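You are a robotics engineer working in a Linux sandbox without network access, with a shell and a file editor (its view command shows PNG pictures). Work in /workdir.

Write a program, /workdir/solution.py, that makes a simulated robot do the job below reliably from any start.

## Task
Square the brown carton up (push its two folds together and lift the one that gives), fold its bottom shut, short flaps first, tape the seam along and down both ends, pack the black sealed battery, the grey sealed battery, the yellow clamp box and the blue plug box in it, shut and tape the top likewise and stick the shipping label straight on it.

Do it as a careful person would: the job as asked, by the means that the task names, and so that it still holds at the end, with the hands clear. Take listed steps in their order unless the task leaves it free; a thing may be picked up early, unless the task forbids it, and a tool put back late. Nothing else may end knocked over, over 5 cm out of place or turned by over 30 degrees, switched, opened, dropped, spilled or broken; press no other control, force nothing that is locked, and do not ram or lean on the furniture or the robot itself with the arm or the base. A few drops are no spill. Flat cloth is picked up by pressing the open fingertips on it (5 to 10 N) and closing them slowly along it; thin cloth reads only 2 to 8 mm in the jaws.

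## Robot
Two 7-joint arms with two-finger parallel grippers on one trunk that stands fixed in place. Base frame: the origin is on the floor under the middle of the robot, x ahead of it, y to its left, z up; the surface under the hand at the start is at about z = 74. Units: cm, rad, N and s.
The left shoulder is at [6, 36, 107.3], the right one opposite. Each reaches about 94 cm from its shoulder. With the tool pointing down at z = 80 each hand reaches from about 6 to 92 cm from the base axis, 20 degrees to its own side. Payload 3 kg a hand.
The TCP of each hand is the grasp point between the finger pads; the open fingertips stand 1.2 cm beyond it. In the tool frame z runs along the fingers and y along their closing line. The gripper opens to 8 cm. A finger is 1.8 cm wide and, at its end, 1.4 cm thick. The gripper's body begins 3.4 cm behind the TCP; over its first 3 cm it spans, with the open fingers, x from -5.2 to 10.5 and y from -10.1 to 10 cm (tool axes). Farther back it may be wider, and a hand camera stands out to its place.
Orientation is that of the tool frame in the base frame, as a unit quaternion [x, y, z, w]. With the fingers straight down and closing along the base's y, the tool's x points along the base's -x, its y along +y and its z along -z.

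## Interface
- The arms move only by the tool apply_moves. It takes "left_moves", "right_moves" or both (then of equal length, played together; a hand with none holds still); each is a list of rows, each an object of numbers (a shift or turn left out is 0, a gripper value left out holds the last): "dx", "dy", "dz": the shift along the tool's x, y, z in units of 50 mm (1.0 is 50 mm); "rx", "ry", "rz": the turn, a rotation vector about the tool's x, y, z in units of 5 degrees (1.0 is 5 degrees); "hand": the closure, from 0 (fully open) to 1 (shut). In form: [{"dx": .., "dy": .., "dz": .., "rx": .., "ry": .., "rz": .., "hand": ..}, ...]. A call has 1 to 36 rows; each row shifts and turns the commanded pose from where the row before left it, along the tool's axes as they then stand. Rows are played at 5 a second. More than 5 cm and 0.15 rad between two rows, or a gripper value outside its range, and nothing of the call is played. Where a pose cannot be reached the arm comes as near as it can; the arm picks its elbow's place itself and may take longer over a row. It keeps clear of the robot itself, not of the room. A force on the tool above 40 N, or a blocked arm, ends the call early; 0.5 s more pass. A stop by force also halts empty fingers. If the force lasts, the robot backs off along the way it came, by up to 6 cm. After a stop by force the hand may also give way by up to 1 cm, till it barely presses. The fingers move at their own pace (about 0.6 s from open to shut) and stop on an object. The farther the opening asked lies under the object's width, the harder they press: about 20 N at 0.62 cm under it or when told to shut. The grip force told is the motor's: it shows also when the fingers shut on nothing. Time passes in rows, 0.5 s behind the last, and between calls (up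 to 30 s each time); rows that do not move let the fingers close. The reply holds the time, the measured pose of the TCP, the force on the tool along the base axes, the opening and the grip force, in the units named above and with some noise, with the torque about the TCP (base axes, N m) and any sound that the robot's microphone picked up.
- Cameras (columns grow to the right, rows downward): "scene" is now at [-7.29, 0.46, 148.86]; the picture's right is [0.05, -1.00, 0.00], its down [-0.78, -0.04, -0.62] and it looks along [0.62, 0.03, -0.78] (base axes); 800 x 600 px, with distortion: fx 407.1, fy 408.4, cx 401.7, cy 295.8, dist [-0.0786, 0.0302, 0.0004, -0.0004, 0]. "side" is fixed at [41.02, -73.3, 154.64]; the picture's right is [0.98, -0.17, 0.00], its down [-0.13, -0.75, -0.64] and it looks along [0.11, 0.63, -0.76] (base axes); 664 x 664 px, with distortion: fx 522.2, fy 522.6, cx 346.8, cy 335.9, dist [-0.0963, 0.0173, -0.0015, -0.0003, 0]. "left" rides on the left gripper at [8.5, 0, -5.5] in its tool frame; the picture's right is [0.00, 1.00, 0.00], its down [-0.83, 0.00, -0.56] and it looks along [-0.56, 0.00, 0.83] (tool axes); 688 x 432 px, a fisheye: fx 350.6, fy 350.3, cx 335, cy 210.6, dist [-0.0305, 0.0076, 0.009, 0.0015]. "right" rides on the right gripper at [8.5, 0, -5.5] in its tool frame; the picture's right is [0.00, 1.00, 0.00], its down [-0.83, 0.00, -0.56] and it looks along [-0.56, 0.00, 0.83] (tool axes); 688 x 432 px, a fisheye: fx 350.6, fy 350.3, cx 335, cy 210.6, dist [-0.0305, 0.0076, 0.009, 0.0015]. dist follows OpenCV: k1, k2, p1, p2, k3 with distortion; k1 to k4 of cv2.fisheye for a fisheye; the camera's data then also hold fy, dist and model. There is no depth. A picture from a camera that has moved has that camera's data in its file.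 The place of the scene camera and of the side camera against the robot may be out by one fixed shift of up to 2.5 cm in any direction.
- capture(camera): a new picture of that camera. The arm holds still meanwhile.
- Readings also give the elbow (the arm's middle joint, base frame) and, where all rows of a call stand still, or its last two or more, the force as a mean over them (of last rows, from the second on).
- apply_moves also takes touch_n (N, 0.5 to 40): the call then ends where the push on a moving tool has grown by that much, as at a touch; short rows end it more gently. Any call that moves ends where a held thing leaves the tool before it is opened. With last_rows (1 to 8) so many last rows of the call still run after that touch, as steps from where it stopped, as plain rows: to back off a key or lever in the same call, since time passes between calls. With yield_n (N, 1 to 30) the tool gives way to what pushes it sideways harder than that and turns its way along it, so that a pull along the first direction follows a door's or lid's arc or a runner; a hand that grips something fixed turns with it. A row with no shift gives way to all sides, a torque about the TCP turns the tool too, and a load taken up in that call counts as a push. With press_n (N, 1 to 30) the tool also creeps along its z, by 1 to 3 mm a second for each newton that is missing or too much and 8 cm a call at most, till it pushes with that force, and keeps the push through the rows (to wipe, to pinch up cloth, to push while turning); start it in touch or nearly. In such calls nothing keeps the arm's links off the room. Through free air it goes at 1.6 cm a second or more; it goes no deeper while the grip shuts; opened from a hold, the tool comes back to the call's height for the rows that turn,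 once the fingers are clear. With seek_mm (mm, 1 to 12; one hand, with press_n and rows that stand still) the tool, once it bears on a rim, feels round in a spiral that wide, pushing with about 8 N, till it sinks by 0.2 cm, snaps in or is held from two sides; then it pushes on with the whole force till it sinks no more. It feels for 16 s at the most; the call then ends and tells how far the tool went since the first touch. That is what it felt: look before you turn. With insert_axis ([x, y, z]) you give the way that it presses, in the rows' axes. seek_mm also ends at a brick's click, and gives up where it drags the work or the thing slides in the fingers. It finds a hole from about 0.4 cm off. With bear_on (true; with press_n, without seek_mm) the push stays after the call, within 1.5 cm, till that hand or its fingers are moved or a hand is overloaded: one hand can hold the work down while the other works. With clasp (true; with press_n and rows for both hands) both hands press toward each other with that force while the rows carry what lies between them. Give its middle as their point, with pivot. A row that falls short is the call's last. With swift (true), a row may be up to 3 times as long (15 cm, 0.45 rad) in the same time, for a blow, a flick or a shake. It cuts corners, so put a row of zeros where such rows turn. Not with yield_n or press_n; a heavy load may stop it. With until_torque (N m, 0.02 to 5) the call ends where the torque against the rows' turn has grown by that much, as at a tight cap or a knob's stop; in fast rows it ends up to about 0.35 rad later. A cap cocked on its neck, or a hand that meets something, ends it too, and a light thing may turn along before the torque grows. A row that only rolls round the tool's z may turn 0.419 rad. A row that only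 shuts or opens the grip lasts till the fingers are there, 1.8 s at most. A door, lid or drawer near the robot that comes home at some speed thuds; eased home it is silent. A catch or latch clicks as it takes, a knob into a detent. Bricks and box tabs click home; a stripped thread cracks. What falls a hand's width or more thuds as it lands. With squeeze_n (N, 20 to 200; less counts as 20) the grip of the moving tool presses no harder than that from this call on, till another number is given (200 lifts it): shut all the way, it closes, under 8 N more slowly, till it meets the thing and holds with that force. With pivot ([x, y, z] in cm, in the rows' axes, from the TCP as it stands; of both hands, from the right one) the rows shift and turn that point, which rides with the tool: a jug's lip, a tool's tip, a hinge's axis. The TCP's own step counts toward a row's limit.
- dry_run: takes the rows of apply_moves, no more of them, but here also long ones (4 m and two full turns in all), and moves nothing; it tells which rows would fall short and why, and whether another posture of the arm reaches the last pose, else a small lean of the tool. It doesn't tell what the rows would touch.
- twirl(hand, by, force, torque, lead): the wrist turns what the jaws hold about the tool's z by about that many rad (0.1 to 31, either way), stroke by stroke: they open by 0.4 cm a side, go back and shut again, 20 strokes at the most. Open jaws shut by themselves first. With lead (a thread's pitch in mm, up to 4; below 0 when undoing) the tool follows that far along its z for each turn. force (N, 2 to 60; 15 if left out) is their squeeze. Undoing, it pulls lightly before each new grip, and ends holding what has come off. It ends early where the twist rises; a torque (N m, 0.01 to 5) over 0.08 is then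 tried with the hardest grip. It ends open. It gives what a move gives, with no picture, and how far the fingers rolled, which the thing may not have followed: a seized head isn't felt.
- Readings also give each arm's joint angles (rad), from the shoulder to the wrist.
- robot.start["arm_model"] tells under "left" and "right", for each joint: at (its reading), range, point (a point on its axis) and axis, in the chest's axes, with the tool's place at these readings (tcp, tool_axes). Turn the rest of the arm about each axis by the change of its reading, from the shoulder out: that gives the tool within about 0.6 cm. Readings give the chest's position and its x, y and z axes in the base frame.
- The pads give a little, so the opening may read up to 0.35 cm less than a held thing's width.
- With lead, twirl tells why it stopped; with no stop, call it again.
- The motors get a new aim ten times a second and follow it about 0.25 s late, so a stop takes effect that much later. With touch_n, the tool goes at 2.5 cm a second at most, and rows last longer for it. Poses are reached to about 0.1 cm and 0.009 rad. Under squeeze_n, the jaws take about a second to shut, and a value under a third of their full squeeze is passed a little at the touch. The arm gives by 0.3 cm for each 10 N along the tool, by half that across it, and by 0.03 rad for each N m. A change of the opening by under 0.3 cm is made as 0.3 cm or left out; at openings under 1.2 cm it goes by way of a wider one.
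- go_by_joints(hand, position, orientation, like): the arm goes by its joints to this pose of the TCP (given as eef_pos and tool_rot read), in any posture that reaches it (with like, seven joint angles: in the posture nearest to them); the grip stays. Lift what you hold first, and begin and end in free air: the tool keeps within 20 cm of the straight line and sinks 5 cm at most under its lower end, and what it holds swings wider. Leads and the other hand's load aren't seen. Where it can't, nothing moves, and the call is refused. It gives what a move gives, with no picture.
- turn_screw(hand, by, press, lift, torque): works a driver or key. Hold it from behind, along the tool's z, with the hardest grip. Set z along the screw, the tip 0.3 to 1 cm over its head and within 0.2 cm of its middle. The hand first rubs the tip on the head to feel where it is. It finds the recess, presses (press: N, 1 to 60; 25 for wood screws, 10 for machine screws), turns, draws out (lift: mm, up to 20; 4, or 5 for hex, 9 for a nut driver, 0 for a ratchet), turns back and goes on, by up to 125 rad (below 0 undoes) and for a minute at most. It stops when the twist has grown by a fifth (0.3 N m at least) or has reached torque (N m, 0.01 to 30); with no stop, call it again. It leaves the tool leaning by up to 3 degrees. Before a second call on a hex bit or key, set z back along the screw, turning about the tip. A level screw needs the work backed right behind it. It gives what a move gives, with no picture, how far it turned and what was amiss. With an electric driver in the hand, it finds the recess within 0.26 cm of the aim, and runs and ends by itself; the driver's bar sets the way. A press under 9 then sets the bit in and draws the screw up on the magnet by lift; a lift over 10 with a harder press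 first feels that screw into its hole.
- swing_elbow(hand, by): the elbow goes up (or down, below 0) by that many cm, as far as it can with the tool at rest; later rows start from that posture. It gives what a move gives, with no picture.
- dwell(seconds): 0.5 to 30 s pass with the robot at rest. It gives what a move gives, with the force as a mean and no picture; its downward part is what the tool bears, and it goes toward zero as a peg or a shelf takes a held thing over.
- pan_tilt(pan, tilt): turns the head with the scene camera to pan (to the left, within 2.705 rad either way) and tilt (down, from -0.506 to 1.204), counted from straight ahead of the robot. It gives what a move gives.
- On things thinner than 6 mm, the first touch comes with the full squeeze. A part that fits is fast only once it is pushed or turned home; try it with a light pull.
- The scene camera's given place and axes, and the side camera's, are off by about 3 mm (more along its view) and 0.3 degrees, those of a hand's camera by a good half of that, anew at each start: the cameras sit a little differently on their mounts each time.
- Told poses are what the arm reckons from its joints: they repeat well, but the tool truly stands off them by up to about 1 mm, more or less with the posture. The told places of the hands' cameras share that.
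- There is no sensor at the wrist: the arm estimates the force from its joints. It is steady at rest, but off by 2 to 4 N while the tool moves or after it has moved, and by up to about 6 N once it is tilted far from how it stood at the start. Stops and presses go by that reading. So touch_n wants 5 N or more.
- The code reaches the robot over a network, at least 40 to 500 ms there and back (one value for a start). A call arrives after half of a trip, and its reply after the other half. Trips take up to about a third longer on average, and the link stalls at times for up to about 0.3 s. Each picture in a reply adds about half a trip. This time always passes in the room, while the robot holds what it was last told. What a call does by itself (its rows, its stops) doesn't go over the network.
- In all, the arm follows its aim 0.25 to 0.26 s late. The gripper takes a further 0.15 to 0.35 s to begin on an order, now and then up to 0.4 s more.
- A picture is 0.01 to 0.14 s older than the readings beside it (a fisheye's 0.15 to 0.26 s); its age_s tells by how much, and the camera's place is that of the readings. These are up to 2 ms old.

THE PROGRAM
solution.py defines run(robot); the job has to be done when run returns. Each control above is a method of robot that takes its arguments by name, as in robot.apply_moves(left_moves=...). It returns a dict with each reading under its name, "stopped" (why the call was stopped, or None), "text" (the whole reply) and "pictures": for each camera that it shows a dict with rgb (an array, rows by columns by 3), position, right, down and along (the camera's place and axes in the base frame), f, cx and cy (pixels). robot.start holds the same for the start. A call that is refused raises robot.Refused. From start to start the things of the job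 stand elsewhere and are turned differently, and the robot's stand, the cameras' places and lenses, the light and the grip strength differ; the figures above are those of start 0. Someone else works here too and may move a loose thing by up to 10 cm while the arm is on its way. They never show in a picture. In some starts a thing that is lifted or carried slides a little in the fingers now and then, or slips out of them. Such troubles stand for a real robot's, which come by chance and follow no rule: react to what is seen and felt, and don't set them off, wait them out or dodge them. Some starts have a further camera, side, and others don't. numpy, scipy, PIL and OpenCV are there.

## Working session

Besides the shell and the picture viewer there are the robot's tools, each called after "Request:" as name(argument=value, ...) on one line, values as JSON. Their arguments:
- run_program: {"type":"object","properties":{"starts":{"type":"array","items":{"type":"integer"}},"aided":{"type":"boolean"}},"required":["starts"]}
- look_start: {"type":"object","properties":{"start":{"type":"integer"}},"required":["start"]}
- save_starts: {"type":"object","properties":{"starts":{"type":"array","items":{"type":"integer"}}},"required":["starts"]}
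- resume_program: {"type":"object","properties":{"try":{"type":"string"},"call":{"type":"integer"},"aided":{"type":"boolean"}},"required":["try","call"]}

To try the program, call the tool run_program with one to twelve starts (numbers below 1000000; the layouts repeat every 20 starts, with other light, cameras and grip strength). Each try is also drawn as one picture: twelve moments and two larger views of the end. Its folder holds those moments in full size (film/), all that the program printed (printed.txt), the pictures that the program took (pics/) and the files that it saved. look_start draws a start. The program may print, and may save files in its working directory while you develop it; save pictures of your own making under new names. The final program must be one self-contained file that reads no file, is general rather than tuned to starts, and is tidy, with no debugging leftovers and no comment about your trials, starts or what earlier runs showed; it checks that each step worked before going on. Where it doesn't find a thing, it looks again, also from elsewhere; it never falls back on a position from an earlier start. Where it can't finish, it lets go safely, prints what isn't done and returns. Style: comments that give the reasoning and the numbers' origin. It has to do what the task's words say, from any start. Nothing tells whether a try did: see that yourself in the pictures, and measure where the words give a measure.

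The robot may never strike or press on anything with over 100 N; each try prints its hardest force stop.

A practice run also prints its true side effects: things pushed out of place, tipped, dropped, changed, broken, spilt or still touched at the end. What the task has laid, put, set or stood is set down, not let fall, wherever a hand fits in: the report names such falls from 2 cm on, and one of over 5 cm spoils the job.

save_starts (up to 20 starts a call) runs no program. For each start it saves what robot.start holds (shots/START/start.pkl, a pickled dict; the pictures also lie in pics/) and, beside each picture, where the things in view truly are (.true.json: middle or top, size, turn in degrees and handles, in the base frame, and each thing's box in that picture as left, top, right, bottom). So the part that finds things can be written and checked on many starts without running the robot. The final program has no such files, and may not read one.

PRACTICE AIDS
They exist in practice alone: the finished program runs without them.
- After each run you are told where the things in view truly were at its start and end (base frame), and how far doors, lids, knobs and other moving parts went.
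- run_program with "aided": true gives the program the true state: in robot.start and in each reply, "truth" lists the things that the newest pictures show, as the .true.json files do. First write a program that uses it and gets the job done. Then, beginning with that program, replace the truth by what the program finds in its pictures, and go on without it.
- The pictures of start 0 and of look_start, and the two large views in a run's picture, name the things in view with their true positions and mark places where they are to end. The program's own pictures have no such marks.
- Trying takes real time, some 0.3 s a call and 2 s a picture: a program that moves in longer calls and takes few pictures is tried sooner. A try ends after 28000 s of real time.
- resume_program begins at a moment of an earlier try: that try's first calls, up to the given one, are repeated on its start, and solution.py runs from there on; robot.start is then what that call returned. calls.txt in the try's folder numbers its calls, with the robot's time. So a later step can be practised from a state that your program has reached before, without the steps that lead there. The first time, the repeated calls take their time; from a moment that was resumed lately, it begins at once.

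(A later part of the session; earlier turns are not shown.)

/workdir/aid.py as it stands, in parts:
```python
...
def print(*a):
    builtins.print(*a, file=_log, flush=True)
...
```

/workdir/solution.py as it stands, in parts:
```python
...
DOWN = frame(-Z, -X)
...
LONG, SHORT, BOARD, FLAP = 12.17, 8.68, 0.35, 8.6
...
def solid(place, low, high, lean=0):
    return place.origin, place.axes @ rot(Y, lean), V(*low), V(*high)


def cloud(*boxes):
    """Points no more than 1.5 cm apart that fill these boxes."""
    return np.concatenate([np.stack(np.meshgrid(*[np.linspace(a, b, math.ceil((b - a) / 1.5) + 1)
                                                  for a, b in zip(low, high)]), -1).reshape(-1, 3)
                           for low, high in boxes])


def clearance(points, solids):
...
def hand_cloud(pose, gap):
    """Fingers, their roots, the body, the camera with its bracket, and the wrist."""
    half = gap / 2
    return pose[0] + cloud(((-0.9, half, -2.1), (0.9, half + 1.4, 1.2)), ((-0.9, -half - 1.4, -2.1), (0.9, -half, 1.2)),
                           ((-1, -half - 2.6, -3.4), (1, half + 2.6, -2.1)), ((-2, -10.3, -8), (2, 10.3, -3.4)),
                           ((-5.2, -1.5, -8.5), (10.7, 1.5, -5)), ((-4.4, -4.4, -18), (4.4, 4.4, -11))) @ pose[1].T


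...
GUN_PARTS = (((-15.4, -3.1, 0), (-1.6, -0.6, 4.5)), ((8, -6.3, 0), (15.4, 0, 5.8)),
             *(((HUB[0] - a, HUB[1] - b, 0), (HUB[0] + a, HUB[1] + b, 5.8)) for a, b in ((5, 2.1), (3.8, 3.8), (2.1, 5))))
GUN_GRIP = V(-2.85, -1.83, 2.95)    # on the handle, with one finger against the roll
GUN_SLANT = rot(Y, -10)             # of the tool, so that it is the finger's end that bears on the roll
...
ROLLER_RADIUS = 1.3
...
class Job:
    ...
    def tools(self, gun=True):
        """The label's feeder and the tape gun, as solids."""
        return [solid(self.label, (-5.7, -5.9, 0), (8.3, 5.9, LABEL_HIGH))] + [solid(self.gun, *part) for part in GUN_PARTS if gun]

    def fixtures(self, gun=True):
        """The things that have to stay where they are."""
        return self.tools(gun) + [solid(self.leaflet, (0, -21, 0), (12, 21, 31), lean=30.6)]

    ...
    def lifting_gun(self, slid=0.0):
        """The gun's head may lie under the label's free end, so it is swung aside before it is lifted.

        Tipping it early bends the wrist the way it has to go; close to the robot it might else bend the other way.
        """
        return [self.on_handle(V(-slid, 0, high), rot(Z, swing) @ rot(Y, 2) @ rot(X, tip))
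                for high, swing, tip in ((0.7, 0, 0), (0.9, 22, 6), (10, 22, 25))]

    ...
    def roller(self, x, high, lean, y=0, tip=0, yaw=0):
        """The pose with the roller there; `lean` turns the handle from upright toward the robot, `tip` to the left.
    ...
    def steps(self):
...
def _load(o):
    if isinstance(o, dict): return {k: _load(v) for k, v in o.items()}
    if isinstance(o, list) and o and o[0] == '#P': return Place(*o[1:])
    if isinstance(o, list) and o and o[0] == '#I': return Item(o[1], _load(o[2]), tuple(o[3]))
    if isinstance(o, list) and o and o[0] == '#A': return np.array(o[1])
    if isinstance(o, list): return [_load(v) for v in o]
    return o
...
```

```bash
cd /workdir && awk '/=== STEP 4/,/TROUBLE/' runs/129_start171/log.txt | grep -v "PIC\|> refine\|park:" | sed -E 's/ [fkrl][bt]=-?[0-9]+//g; s/ w=[0-9]+//' | cut -c1-200 | sed -n '5,50p'; echo; grep -B9 -A16 "start_tape:1001.*!!" runs/129_start174/log.txt | grep -v "PIC\|> refine\|park:" | sed -E 's/ [fkrl][bt]=-?[0-9]+//g; s/ w=[0-9]+//; s/B\[[^ ]* //' | cut -c1-190
```

```text
 348.9 take_gun:913 L[42.0,42.0,110.1] F[0,2,-1] g8.0 R[36.7,-39.8,77.0] F[-3,0,-1] g2.7 B[51.8,7.6,92.1]/180 Gh[-1.8,0.1,0.1]/35/t0  
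 351.2 take_gun:914 R[39.0,-38.3,77.0] F[-4,0,1] g2.7 B[51.8,7.6,92.1]/180 Gh[0.1,0.2,0.1]/35/t0  
 352.3 take_gun:915 L[42.0,42.0,110.1] F[0,2,-1] g8.0 R[39.0,-38.3,77.0] F[-4,1,2] g2.2/33N B[51.8,7.6,92.1]/180 Gh[0.0,-0.1,0.1]/35/t0  
       > take_gun ((39.6, -35.6, 34.7 deg), '[40.3, -35.3, 76.9] 35.0 t0')
 355.0 run_tape:1032 L[44.5,8.0,101.3] F[-1,2,2] g8.0 B[51.8,7.6,92.1]/180 Gh[0.0,-0.1,0.1]/35/t0 J[0.5,-0.3,0.2,2.7,0.9,0.2,-1.0]  
 357.5 run_tape:1033 L[44.5,7.9,94.9] F[-1,2,6] g7.9 B[51.7,7.1,92.1]/-178 Gh[0.0,-0.1,0.1]/35/t0 J[0.7,-0.1,0.1,2.6,1.4,0.1,-1.5]  
 359.2 run_tape:1034 L[44.6,7.7,94.4] F[-4,4,13] g7.9 B[51.8,6.9,92.1]/-178 Gh[0.0,-0.1,0.1]/35/t0  
       > gun_in_hand [-0.4  0. ]
 362.6 start_tape:1000 R[38.3,-38.8,87.0] F[-2,3,-3] g2.2/32N B[51.9,6.8,92.1]/-178  
 369.1 start_tape:1001 R[69.7,7.3,103.0] F[-0,4,-5] g2.2/33N B[51.9,6.8,92.1]/-178  
       > gun_in_hand [-1.3  0. ]
 370.4 feel:988 R[69.3,7.2,103.0] F[-0,2,-5] g2.2/33N B[51.9,6.8,92.1]/-178 Gh[-0.0,-0.1,0.1]/-16/t90  
 371.2 feel:988 R[68.9,7.3,103.0] F[0,2,-6] g2.2/33N B[51.9,6.8,92.1]/-178 Gh[-0.0,-0.1,0.1]/-15/t90  
 372.1 feel:988 R[68.6,7.3,103.0] F[2,2,-6] g2.2/33N B[51.9,6.8,92.1]/-178 Gh[0.0,-0.0,0.1]/-15/t90  
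 373.0 feel:988 R[68.3,7.3,102.9] F[1,2,-4] g2.2/32N B[51.9,6.8,92.1]/-178 Gh[-0.0,-0.1,0.1]/-16/t90  
 373.9 feel:988 R[67.9,7.3,103.0] F[1,1,-5] g2.2/32N B[51.9,6.8,92.1]/-178 Gh[-0.1,-0.1,0.1]/-14/t90  
 374.8 feel:988 R[67.7,7.3,103.1] F[3,2,-5] g2.2/33N B[51.9,6.8,92.1]/-178 Gh[-0.0,-0.1,0.1]/-10/t90  
       > feel (array([13.24,  0.  , 11.82]), np.True_, array([1.361e+01, 1.000e-02, 1.189e+01]))
 375.6 feel:988 R[67.4,7.2,103.1] F[6,2,-5] g2.2/33N B[51.9,6.8,92.1]/-178 Gh[-0.0,-0.0,0.1]/-9/t90  
 376.6 feel:988 R[67.3,7.3,103.1] F[6,2,-5] g2.2/32N B[51.9,6.8,92.1]/-178 Gh[0.0,0.0,0.1]/-10/t90  
       > feel (array([12.64,  0.  , 11.82]), np.True_, array([13.34, -0.11, 11.9 ]))
 378.5 start_tape:1011 R[67.1,7.3,106.5] F[3,3,-5] g2.2/33N B[51.9,6.8,92.1]/-178 rip 
 382.2 start_tape:1018 R[64.3,7.6,112.0] F[1,2,-5] g2.2/33N B[51.9,6.8,92.1]/-178 rip 
 383.1 feel:988 R[64.2,7.6,111.7] F[-0,1,-6] g2.2/33N B[51.9,6.8,92.1]/-178 Gh[-0.1,-0.1,0.1]/-3/t90  
 384.0 feel:988 R[64.3,7.6,111.4] F[-1,1,-3] g2.2/33N B[51.9,6.8,92.1]/-178 Gh[-0.0,-0.1,0.1]/-2/t90  
 384.9 feel:988 R[64.3,7.5,111.4] F[-0,1,3] g2.2/32N  rip 
       > feel (array([11.71,  0.  , 19.76]), np.True_, array([11.69,  0.04, 20.07]))
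 388.0 run_tape:1038 R[56.1,7.7,111.4] F[1,2,5] g2.2/33N B[51.9,6.8,92.1]/-178 Gh[-0.0,-0.1,0.1]/-1/t90 J[-1.6,-0.3,2.0,2.1,2.0,1.2,0.8] rip, rip 
 390.9 run_tape:1041 L[50.1,14.3,97.9] F[-2,2,-1] g8.0 B[51.9,6.8,92.1]/-178 Gh[-0.0,-0.0,0.0]/-1/t90 J[0.5,-0.1,-0.2,2.5,1.0,0.8,-2.0]  
 392.4 run_tape:1043 L[50.0,14.2,94.6] F[-1,3,-0] g8.0 B[51.9,6.8,92.1]/-178 Gh[-0.0,-0.1,0.0]/-1/t90 J[0.5,0.0,-0.2,2.5,1.0,0.7,-2.1]  
 394.1 run_tape:1044 L[50.1,13.8,94.4] F[-5,6,12] g8.0 B[51.9,6.5,92.1]/-178 Gh[-0.1,-0.1,0.0]/-3/t90  
 401.9 run_tape:1047 R[32.0,8.3,107.5] F[1,1,2] g2.2/32N B[51.9,6.4,92.1]/-178 Gh[0.0,0.1,0.1]/-2/t90 J[-1.4,0.4,2.4,2.6,2.5,0.7,-0.6] rip 
 406.0 run_tape:1047 R[23.3,7.7,101.7] F[-0,2,-5] g2.2/33N B[51.9,6.4,92.1]/-178 Gh[-0.1,-0.1,0.1]/1/t90 J[-1.3,0.3,2.4,2.8,2.7,0.9,-1.1] snap 
       > gun_in_hand [-0.8  0. ]
 407.6 end_tape:1062 R[23.4,7.8,102.0] F[-1,3,-6] g2.2/32N B[51.9,6.4,92.1]/-178 J[-1.3,0.3,2.4,2.8,2.7,0.9,-1.1]  
 408.6 feel:988 R[23.9,7.7,102.0] F[0,2,-5] g2.2/33N B[51.9,6.4,92.1]/-178 Gh[-0.1,-0.1,0.1]/1/t90  
 409.8 feel:988 R[24.3,7.7,102.0] F[-3,1,-4] g2.2/32N B[52.0,6.4,92.1]/-178 Gh[-0.0,-0.2,0.1]/1/t90  
 410.7 feel:988 R[24.5,7.8,102.0] F[-6,2,-4] g2.2/33N B[52.1,6.4,92.1]/-178 Gh[-0.1,-0.1,0.1]/1/t90  
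 411.6 feel:988 R[24.6,7.8,102.1] F[-7,2,-3] g2.2/33N   
       > feel (array([-12.81,   0.  ,  18.02]), np.True_, array([-13.31,  -0.1 ,  17.77]))
 413.2 end_tape:1062 R[23.4,7.7,102.5] F[1,3,-5] g2.2/33N B[52.1,6.4,92.1]/-178 J[-1.3,0.4,2.4,2.8,2.7,0.8,-1.1]  
 414.3 feel:988 R[23.9,7.7,102.5] F[-1,4,-4] g2.2/32N B[52.1,6.4,92.1]/-178 Gh[-0.1,-0.1,0.1]/1/t90  
 415.4 feel:988 R[24.4,7.7,102.5] F[-1,3,-5] g2.2/33N   
 416.5 feel:988 R[24.6,7.7,102.5] F[-6,3,-4] g2.2/32N B[52.1,6.4,92.1]/-178 Gh[-0.1,-0.2,0.0]/1/t90  
       > feel (array([-12.8 ,   0.  ,  18.52]), np.True_, array([-13.31,  -0.15,  18.22]))
 417.9 end_tape:1062 R[23.4,7.8,101.6] F[-0,2,-3] g2.2/32N B[52.1,6.4,92.1]/-178 J[-1.3,0.3,2.4,2.8,2.7,0.9,-1.1]  

 387.3 take_gun:914 R[41.6,-40.2,76.9] F[-1,-1,0] g2.7 Gh[0.1,0.1,0.0]/43/t0  
 388.5 take_gun:915 L[42.1,42.0,110.0] F[2,-2,-1] g8.0 R[41.6,-40.2,76.9] F[-1,0,1] g2.2/39N Gh[0.0,-0.1,0.0]/43/t0  
       > take_gun ((41.9, -37.5, 43.0 deg), '[42.4, -37.0, 76.9] 43.0 t0')
 391.1 run_tape:1032 L[44.2,7.0,101.3] F[1,-0,-1] g8.0 Gh[0.1,-0.1,0.0]/43/t0 J[0.5,-0.3,0.3,2.7,0.9,0.2,-1.0]  
 393.6 run_tape:1033 L[44.5,7.1,94.8] F[1,-1,8] g8.0 Gh[0.1,-0.1,0.0]/43/t0 J[0.6,-0.1,0.2,2.6,1.4,0.1,-1.5]  
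 395.2 run_tape:1034 L[44.6,6.8,94.3] F[-2,2,15] g8.0 Gh[0.1,-0.2,-0.0]/43/t0  
       > gun_in_hand [0.4 0. ]
 398.4 start_tape:1000 R[40.9,-40.9,87.0] F[1,-1,-4] g2.2/39N  
 400.3 start_tape:1001 R[47.0,-30.2,90.2] F[-2,-2,0] g2.2/39N   !! row 7 (right hand): the force on the tool passed its limit at 40 N (the readings are from after the stop)
TROUBLE Trouble('stopped in row 7 (right hand): the force on the tool passed its limit at 40 N (the readings are from after the  ['run_tape:1036', 'start_tape:1001', 'go:1337', 'go:-590']
 401.1 let_go:106 L[44.7,6.7,94.5] F[0,2,6] g8.0 R[47.0,-30.2,90.2] F[-2,-1,1] g2.2/40N   
 402.3 let_go:107 L[42.7,9.3,99.3] F[0,-2,-2] g8.0  
 407.3 return_gun:936 R[37.4,-13.6,92.4] F[0,-1,-3] g2.2/39N Gh[-0.0,-0.2,1.9]/-17/t29 J[0.7,-0.3,-0.1,2.8,0.8,0.5,0.3]  
       > gun_in_hand [0.4 0. ]
 410.4 return_gun:938 R[41.0,-40.9,87.0] F[1,0,-3] g2.2/40N Gh[-0.0,-0.1,1.9]/64/t24 J[0.4,0.0,-0.6,2.6,0.3,0.9,-1.5]  
 413.3 return_gun:939 R[41.1,-41.1,78.7] F[3,-1,32] g2.2/40N Gh[-0.1,-0.1,1.7]/44/t0 J[0.4,0.3,-0.4,2.7,1.3,0.2,-2.0]  
 414.3 return_gun:940 R[41.1,-41.1,78.7] F[1,1,-0] g2.2/39N  J[0.4,0.2,-0.4,2.7,1.3,0.2,-2.0]  !! row 2 (right hand): the force on the tool passed its limit at 44 N (the readings are from af
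 416.4 return_gun:941 L[42.1,42.1,109.5] F[1,-1,-1] g8.0 R[41.1,-41.2,78.7] F[0,0,2] g3.6 G[42.1,-38.2,76.9]/45/t0 J[-0.2,-0.6,0.0,2.6,0.0,1.2,-1.0][0.4,0.2,-0.4,2.7,1.3,0.2,-2.0]  
 418.2 return_gun:943 R[40.2,-41.4,89.0] F[0,-1,0] g3.6 G[42.1,-38.2,76.9]/45/t0 J[0.2,-0.3,-0.4,3.0,0.1,0.3,-1.0]  
 419.4 let_go:106 L[42.1,42.1,109.5] F[2,-1,-1] g8.0 R[40.2,-41.4,88.9] F[1,-1,0] g6.1  
 420.6 let_go:107 R[39.5,-41.9,94.8] F[3,-1,-1] g6.1  
 425.6 watch:141 L[44.9,24.7,114.5] F[2,-1,-2] g8.0 R[44.8,-10.5,113.6] F[2,-2,1] g8.0 J[0.2,-0.7,0.0,2.6,0.2,0.9,-1.5][0.5,-0.5,0.1,2.5,0.0,0.8,-1.1]  
```

```bash
cd /workdir && cat > t30.py <<'EOF'
import glob,json,sys,os
os.chdir('/tmp'); src=open('/workdir/solution.py').read(); exec(src)
G=(cloud(*GUN_PARTS)-GUN_GRIP)@(DOWN@GUN_SLANT)
def interp(way,n=8):
    for a,b in zip(way,way[1:]):
        r=Rotation.from_matrix(a[1].T@b[1]).as_rotvec()
        for t in np.arange(n)/n: yield a[0]+(b[0]-a[0])*t, a[1]@Rotation.from_rotvec(r*t).as_matrix()
seen={}
for d in sorted(glob.glob('/workdir/runs/12[039]_*')):
    n=int(d.split('start')[1])
    for r in map(json.loads,open(d+'/steps.jsonl')):
        if r['step'] in(4,8): seen[n%20,r['step']]=(n,r)
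exec(open('/workdir/t30_way.py').read())
for (lay,st),(n,r) in sorted(seen.items()):
    j=Job.__new__(Job); vars(j).update(_load(r['state'])); j.askew=0
    top=j.crease+1.5*BOARD; low=top-7; clear=LONG+BOARD/2+ROLLER_RADIUS+1.6
    feeder=j.tools(False); box=[solid(j.box,(-12.4,-8.9,0),(12.4,8.9,top+(0 if 0 else 0)))]; leaf=j.fixtures()[-1:]
    out=[]
    for way in ways(j,top,low,clear):
        P=list(interp(way))
        def worst(sol,hand=False):
            c=[clearance(np.vstack([p+G@a.T,hand_cloud((p,a),2.2)]),sol) for p,a in P]; k=int(np.argmin(c)); return '%5.1f@%.1f'%(c[k],k/8)
        out.append('F'+worst(feeder)+' B'+worst(box)+' L'+worst(leaf)+' low%.1f'%min((p+G@a.T)[:,2].max()-74 for p,a in P[8:]))
    if st==4 or '-a' in sys.argv: print(lay,st,j.gun,j.label,' | '.join(out))
    else: print('     ',' | '.join(out))
EOF
cat > t30_way.py <<'EOF'
def ways(j,top,low,clear):
    yield j.lifting_gun()[1:]+[j.roller(15, 12, 40, -32, 55), j.roller(17, low + 5, 20, -22, 50), j.roller(17, low + 1, 8, -12, 40), j.roller(17, low, 8, -3, 25)]
    yield [j.roller(-8, 12, 42, -23, 50, 20), j.roller(0, 12, 50, -28, 60, 20)]+j.lifting_gun()[:0:-1]
EOF
python3 t30.py
```

```text
0 4 (49.5, -49.8, 31.7 deg) (72.4, -38.5, -4.2 deg) F  0.2@1.5 B  2.1@3.8 L 13.4@4.0 low18.7 | F  3.7@2.8 B  1.3@0.0 L 21.8@2.9 low8.8
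      F  0.2@1.5 B  2.1@3.8 L 10.5@4.0 low18.7 | F  2.9@2.8 B  7.1@0.0 L 21.1@2.9 low8.8
1 4 (39.1, -34.9, 33.9 deg) (63.1, -34.3, -2.3 deg) F  2.0@1.4 B  2.1@3.8 L  4.8@4.9 low18.7 | F  5.9@1.6 B  1.3@0.0 L 23.5@1.4 low8.8
      F  1.9@1.4 B  2.1@3.8 L  0.8@4.9 low18.7 | F  5.5@2.6 B  7.1@0.0 L 23.4@1.5 low8.8
2 4 (44.7, -33.0, 34.0 deg) (67.0, -28.3, 3.6 deg) F  0.2@1.5 B  2.1@3.8 L  8.3@4.9 low18.7 | F  3.3@2.8 B  1.3@0.0 L 21.5@2.9 low8.8
      F  0.1@2.2 B  2.1@3.8 L  4.4@4.8 low18.7 | F  3.4@2.8 B  7.1@0.0 L 21.7@2.9 low8.8
3 4 (39.9, -41.6, 36.0 deg) (61.8, -36.9, 3.6 deg) F  0.9@1.2 B  2.1@3.8 L  8.6@4.5 low18.7 | F  3.2@2.8 B  1.3@0.0 L 23.0@1.5 low8.8
      F  0.9@1.2 B  2.1@3.8 L  3.8@4.2 low18.7 | F  2.8@2.8 B  7.1@0.0 L 22.5@1.5 low8.8
4 4 (43.7, -41.8, 33.7 deg) (65.5, -29.6, -0.1 deg) F  0.2@1.5 B  2.1@3.8 L 10.1@4.0 low18.7 | F  2.8@1.6 B  1.3@0.0 L 20.6@2.9 low8.8
      F  0.2@1.5 B  2.1@3.8 L  6.0@4.0 low18.7 | F  2.4@2.8 B  7.1@0.0 L 20.0@2.9 low8.8
5 4 (49.7, -30.9, 35.5 deg) (70.8, -25.2, 0.2 deg) F  0.2@1.5 B  2.1@3.8 L 13.5@4.9 low18.7 | F  2.7@2.8 B  1.3@0.0 L 21.9@2.9 low8.8
      F -0.8@2.5 B  2.1@3.8 L  9.2@4.0 low18.7 | F  2.9@2.8 B  7.1@0.0 L 22.1@2.9 low8.8
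6 4 (49.0, -41.0, 34.9 deg) (70.4, -35.5, 0.1 deg) F  0.5@1.2 B  2.1@3.8 L 13.4@4.9 low18.7 | F  2.9@2.8 B  1.3@0.0 L 22.1@2.9 low8.8
      F  0.5@1.2 B  2.1@3.8 L  9.2@4.0 low18.7 | F  2.4@2.8 B  7.1@0.0 L 21.6@2.9 low8.8
7 4 (39.6, -45.6, 33.0 deg) (61.5, -37.6, -4.8 deg) F  0.3@1.4 B  2.1@3.8 L  4.0@4.0 low18.7 | F  2.7@1.6 B  1.3@0.0 L 18.1@1.4 low8.8
      F  0.2@1.4 B  2.1@3.8 L -0.6@4.0 low18.7 | F  2.2@1.6 B  7.1@0.0 L 18.0@1.2 low8.8
8 4 (58.1, -42.0, 12.5 deg) (77.1, -23.1, -1.7 deg) F  0.9@1.8 B  2.1@3.8 L 20.1@1.6 low18.7 | F  3.7@2.2 B  1.3@0.0 L 22.1@2.9 low8.8
      F  0.2@2.6 B  2.1@3.8 L 16.9@4.0 low18.7 | F  3.1@2.2 B  7.1@0.0 L 21.6@2.9 low8.8
9 4 (39.4, -33.7, 32.7 deg) (62.1, -23.6, -0.5 deg) F  0.2@1.5 B  2.1@3.8 L  5.1@4.9 low18.7 | F  1.5@1.5 B  1.3@0.0 L 23.0@1.4 low8.8
      F -0.8@2.5 B  2.1@3.8 L  1.0@4.9 low18.7 | F  1.4@1.5 B  7.1@0.0 L 23.0@1.5 low8.8
10 4 (54.6, -52.8, 32.2 deg) (77.0, -45.0, 1.2 deg) F  0.9@1.2 B  2.1@3.8 L 17.5@1.5 low18.7 | F  3.4@2.8 B  1.3@0.0 L 21.7@2.9 low8.8
      F  0.4@1.2 B  2.1@3.8 L 13.9@4.0 low18.7 | F  3.1@2.8 B  7.1@0.0 L 21.6@2.9 low8.8
11 4 (39.6, -35.8, 35.1 deg) (62.4, -25.9, 14.6 deg) F  0.2@1.5 B  2.1@3.8 L  7.8@4.9 low18.7 | F  1.1@1.5 B  1.3@0.0 L 24.1@1.5 low8.8
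      F -0.8@2.5 B  2.1@3.8 L  3.1@4.9 low18.7 | F  0.7@1.4 B  7.1@0.0 L 23.6@1.5 low8.8
12 4 (39.7, -44.1, 36.4 deg) (62.9, -37.7, -2.8 deg) F  0.5@1.2 B  2.1@3.8 L  3.5@4.9 low18.7 | F  5.0@1.8 B  1.3@0.0 L 19.6@1.5 low8.8
      F  0.4@1.2 B  2.1@3.8 L -0.7@4.9 low18.7 | F  4.8@1.8 B  7.1@0.0 L 19.7@1.5 low8.8
13 4 (39.6, -40.9, 35.4 deg) (61.0, -35.1, -0.1 deg) F  0.3@1.1 B  2.1@3.8 L  4.8@4.9 low18.7 | F  2.6@1.8 B  1.3@0.0 L 20.4@1.5 low8.8
      F  0.3@1.2 B  2.1@3.8 L  0.3@4.9 low18.7 | F  2.3@1.8 B  7.1@0.0 L 20.3@1.5 low8.8
14 4 (41.9, -37.4, 44.3 deg) (62.7, -27.7, -0.7 deg) F  0.1@1.6 B  2.1@3.8 L  6.1@4.4 low18.7 | F  1.4@1.5 B  1.3@0.0 L 20.2@1.5 low8.8
      F  0.1@2.2 B  2.1@3.8 L  1.7@4.1 low18.7 | F  1.3@1.5 B  7.1@0.0 L 20.3@1.5 low8.8
15 4 (45.1, -46.3, 32.4 deg) (67.6, -39.7, -3.1 deg) F  0.3@1.2 B  2.1@3.8 L 11.3@4.0 low18.7 | F  3.7@2.8 B  1.3@0.0 L 22.2@1.6 low8.8
      F  0.2@1.4 B  2.1@3.8 L  7.8@4.0 low18.7 | F  3.6@2.8 B  7.1@0.0 L 22.6@1.6 low8.8
16 4 (49.0, -35.5, 35.4 deg) (71.0, -21.8, -0.0 deg) F  0.2@1.5 B  2.1@3.8 L 13.6@4.0 low18.7 | F  3.5@2.8 B  1.3@0.0 L 25.1@2.9 low8.8
      F -1.2@2.6 B  2.1@3.8 L  9.8@4.0 low18.7 | F  3.2@2.8 B  7.1@0.0 L 25.2@2.9 low8.8
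17 4 (54.4, -35.6, 35.9 deg) (75.7, -30.1, -0.2 deg) F  0.2@1.5 B  2.1@3.8 L 17.6@4.9 low18.7 | F  3.0@2.8 B  1.3@0.0 L 21.8@2.9 low8.8
      F  0.2@1.5 B  2.1@3.8 L 13.3@4.0 low18.7 | F  3.1@2.8 B  7.1@0.0 L 21.9@2.9 low8.8
18 4 (53.9, -46.0, 35.3 deg) (75.1, -40.5, -0.3 deg) F  1.3@1.2 B  2.1@3.8 L 17.2@4.9 low18.7 | F  2.7@2.8 B  1.3@0.0 L 22.1@2.9 low8.8
      F  1.3@1.2 B  2.1@3.8 L 13.3@4.0 low18.7 | F  2.8@2.8 B  7.1@0.0 L 22.2@2.9 low8.8
19 4 (45.1, -33.6, 30.5 deg) (67.1, -30.8, -3.5 deg) F  0.2@1.5 B  2.1@3.8 L  4.7@4.9 low18.7 | F  3.1@2.8 B  1.3@0.0 L 17.3@2.9 low8.8
      F  0.2@1.5 B  2.1@3.8 L  0.6@4.9 low18.7 | F  2.8@2.8 B  7.1@0.0 L 17.0@2.9 low8.8
```

```bash
cd /workdir && ls && cat t30_way.py && cat t30.py && wc -l p1_core.py p2_vision.py p3_job.py
```

```text
aid.py
base.py
cam.py
camlib.py
col.py
cv.py
dbg.py
e.py
e1.py
e10.py
e11.py
e12.py
e13.py
e2.py
e3.py
e4.py
e5.py
e6.py
e7.py
e8.py
e9.py
ed.py
fs.py
fs2.py
g1.py
g2.py
k1.py
k2.py
k3.py
k4.py
k5.py
kin.py
lays.json
ld.py
lg
lg2
lq
ls_
lx
mk
mont.py
p1_core.py
p2_vision.py
p3_job.bak_0440
p3_job.py
pics
runs
rv.py
shots
solution.py
start0
sv.py
t1.py
t10.py
t11.py
t12.py
t13.py
t14.py
t15.py
t16.py
t17.py
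t18.py
t19.py
t2.py
t20.py
t21.py
t22.py
t23.py
t24.py
t25.py
t26.py
t3.py
t30.py
t30_way.py
t4.py
t5.py
t6.py
t7.py
t8.py
t9.py
tl.py
tl2.py
tl3.py
tl5.py
ts.py
v
vt.py
x1.py
x2.py
x3.py
x4.py
x5.py
x6.py
def ways(j,top,low,clear):
    yield j.lifting_gun()[1:]+[j.roller(15, 12, 40, -32, 55), j.roller(17, low + 5, 20, -22, 50), j.roller(17, low + 1, 8, -12, 40), j.roller(17, low, 8, -3, 25)]
    yield [j.roller(-8, 12, 42, -23, 50, 20), j.roller(0, 12, 50, -28, 60, 20)]+j.lifting_gun()[:0:-1]
import glob,json,sys,os
os.chdir('/tmp'); src=open('/workdir/solution.py').read(); exec(src)
G=(cloud(*GUN_PARTS)-GUN_GRIP)@(DOWN@GUN_SLANT)
def interp(way,n=8):
    for a,b in zip(way,way[1:]):
        r=Rotation.from_matrix(a[1].T@b[1]).as_rotvec()
        for t in np.arange(n)/n: yield a[0]+(b[0]-a[0])*t, a[1]@Rotation.from_rotvec(r*t).as_matrix()
seen={}
for d in sorted(glob.glob('/workdir/runs/12[039]_*')):
    n=int(d.split('start')[1])
    for r in map(json.loads,open(d+'/steps.jsonl')):
        if r['step'] in(4,8): seen[n%20,r['step']]=(n,r)
exec(open('/workdir/t30_way.py').read())
for (lay,st),(n,r) in sorted(seen.items()):
    j=Job.__new__(Job); vars(j).update(_load(r['state'])); j.askew=0
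    top=j.crease+1.5*BOARD; low=top-7; clear=LONG+BOARD/2+ROLLER_RADIUS+1.6
    feeder=j.tools(False); box=[solid(j.box,(-12.4,-8.9,0),(12.4,8.9,top+(0 if 0 else 0)))]; leaf=j.fixtures()[-1:]
    out=[]
    for way in ways(j,top,low,clear):
        P=list(interp(way))
        def worst(sol,hand=False):
            c=[clearance(np.vstack([p+G@a.T,hand_cloud((p,a),2.2)]),sol) for p,a in P]; k=int(np.argmin(c)); return '%5.1f@%.1f'%(c[k],k/8)
        out.append('F'+worst(feeder)+' B'+worst(box)+' L'+worst(leaf)+' low%.1f'%min((p+G@a.T)[:,2].max()-74 for p,a in P[8:]))
    if st==4 or '-a' in sys.argv: print(lay,st,j.gun,j.label,' | '.join(out))
    else: print('     ',' | '.join(out))
   291 p1_core.py
   550 p2_vision.py
  1307 p3_job.py
  2148 total
```

```bash
cd /workdir && grep -n "def \|^class " p3_job.py
```

```text
6:def solid(place, low, high, lean=0):
10:def cloud(*boxes):
17:def clearance(points, solids):
26:def corners(solids):
30:def hand_cloud(pose, gap):
75:class Job:
76:    def __init__(self, robot):
92:    def let_go(self):
110:    def attempt(self, step, look_again, times=3):
122:    def view(self, camera):
128:    def park(self, hands=None):
135:    def watch(self, middle):
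145:    def look_around(self):
158:    def find(self, name, search, first=None, least=0.55):
171:    def tools(self, gun=True):
175:    def fixtures(self, gun=True):
179:    def goods(self, but=None):
183:    def find_item(self, name, first=None):
184:        def search(view):
196:    def find_gun(self, first=None):
199:    def find_flat(self, first=None):
202:    def see_flat(self):
212:    def see_tube(self):
224:    def see_box(self, *guesses):
226:        def shape(numbers):
229:        def fitted(flaps):
240:    def survey(self):
263:    def see_table(self):
273:    def choose_grip(self, name):
292:    def still_there(self, name):
303:    def holds(self, item):
306:    def still_holds(self, item):
311:    def pick(self, name):
333:    def carrying_height(self):
337:    def carry(self, item, goal):
348:    def set_down(self, item, local, place):
362:    def kept_free(self, route=()):
372:    def free_spots(self, name, busy):
394:    def set_aside(self, name, local, busy):
413:    def choose_station(self):
417:        def first_clear(places, room):
427:    def drag_route(self):
432:        def route(bow):
436:        def cost(bow):
444:    def clear_way(self, route):
448:        def in_the_way(item):
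461:    def drag(self, route):
482:    def lay_out_flat(self):
498:    def push_folds(self):
506:        def stop(lean, u=-12.5, high=0.12):
509:        def pusher(u, high, lean=12):
512:        def on_fold(deg, rise, squeeze):
530:        def arc(deg, lift):
543:    def square(self):
553:    def see_lying(self):
558:    def turn_over(self, place, look_again, half, wide, below, above, rolls, slopes):
566:        def hands(deg, off, lift):
573:        def squeeze():
576:        def clasp():
595:    def stand_up(self):
597:        def look_again():
606:    def turn_upright(self):
613:    def on_long_flap(self, hand, out=0, radius=6.9, box=None):
623:    def spread_flap(self, most, hold):
645:    def bend_flap(self, start, end):
648:    def release_flap(self, hold):
655:    def fold(self):
670:        def onward(start, *degs):
673:        def short_edge(end, deg, radius=FLAP, dz=0):
676:        def on_both_short(high, y=-2.8):
679:        def left_edge(deg, radius=FLAP, dz=-0.3):
683:        def on_left_flap(high, y):
686:        def behind_right_flap(deg, radius):
727:    def shut(self):
728:        def look_again():
734:    def fold_bottom(self):
741:    def gun_goal(self):
747:    def gun_route(self, others):
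765:        def state(place):
768:        def cell(numbers):
784:    def plan_slide(self):
794:            def wrist(pose):
799:            def can(pose):
812:    def slide_gun(self):
827:    def turn_gun_over(self):
844:    def lay_gun_down(self):
854:            def tipped(deg, lift):
874:    def see_gun(self, slack=12):
876:        def astray():
901:    def on_handle(self, off, turn=np.eye(3)):
904:    def take_gun(self):
923:    def lifting_gun(self, slid=0.0):
931:    def return_gun(self):
945:    def gun_in_hand(self):
960:    def roller(self, x, high, lean, y=0, tip=0, yaw=0):
969:    def roller_at(self):
973:    def feel(self, start, toward, attitude, give, most):
980:        def lag():
991:    def touch(self, start, toward, attitude, give):
997:    def start_tape(self, top):
1022:    def run_tape(self):
1026:        def on_both_flaps(high):
1029:        def beside_seam(high):
1054:    def end_tape(self, start, top, straight):
1083:    def taped(self):
1100:    def tape(self):
1104:        def once():
1115:        def look_again():
1125:    def put_in(self, item, end, lean, opening):
1128:        def inside(x, height, lean=0, y=PACK_Y):
1163:    def count_in(self):
1175:    def pack_item(self, name, end, lean, opening):
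1188:    def pack(self):
1207:    def on_label_end(place, deg, gap, lean, lift=0.0):
1216:    def take_label(self):
1228:        def end(deg, gap, lean=27):
1249:    def stick_label(self):
1255:        def hanging(x, high, lean):
1281:    def steps(self):
1282:        def step(work, look_again):
1297:def run(robot):
```

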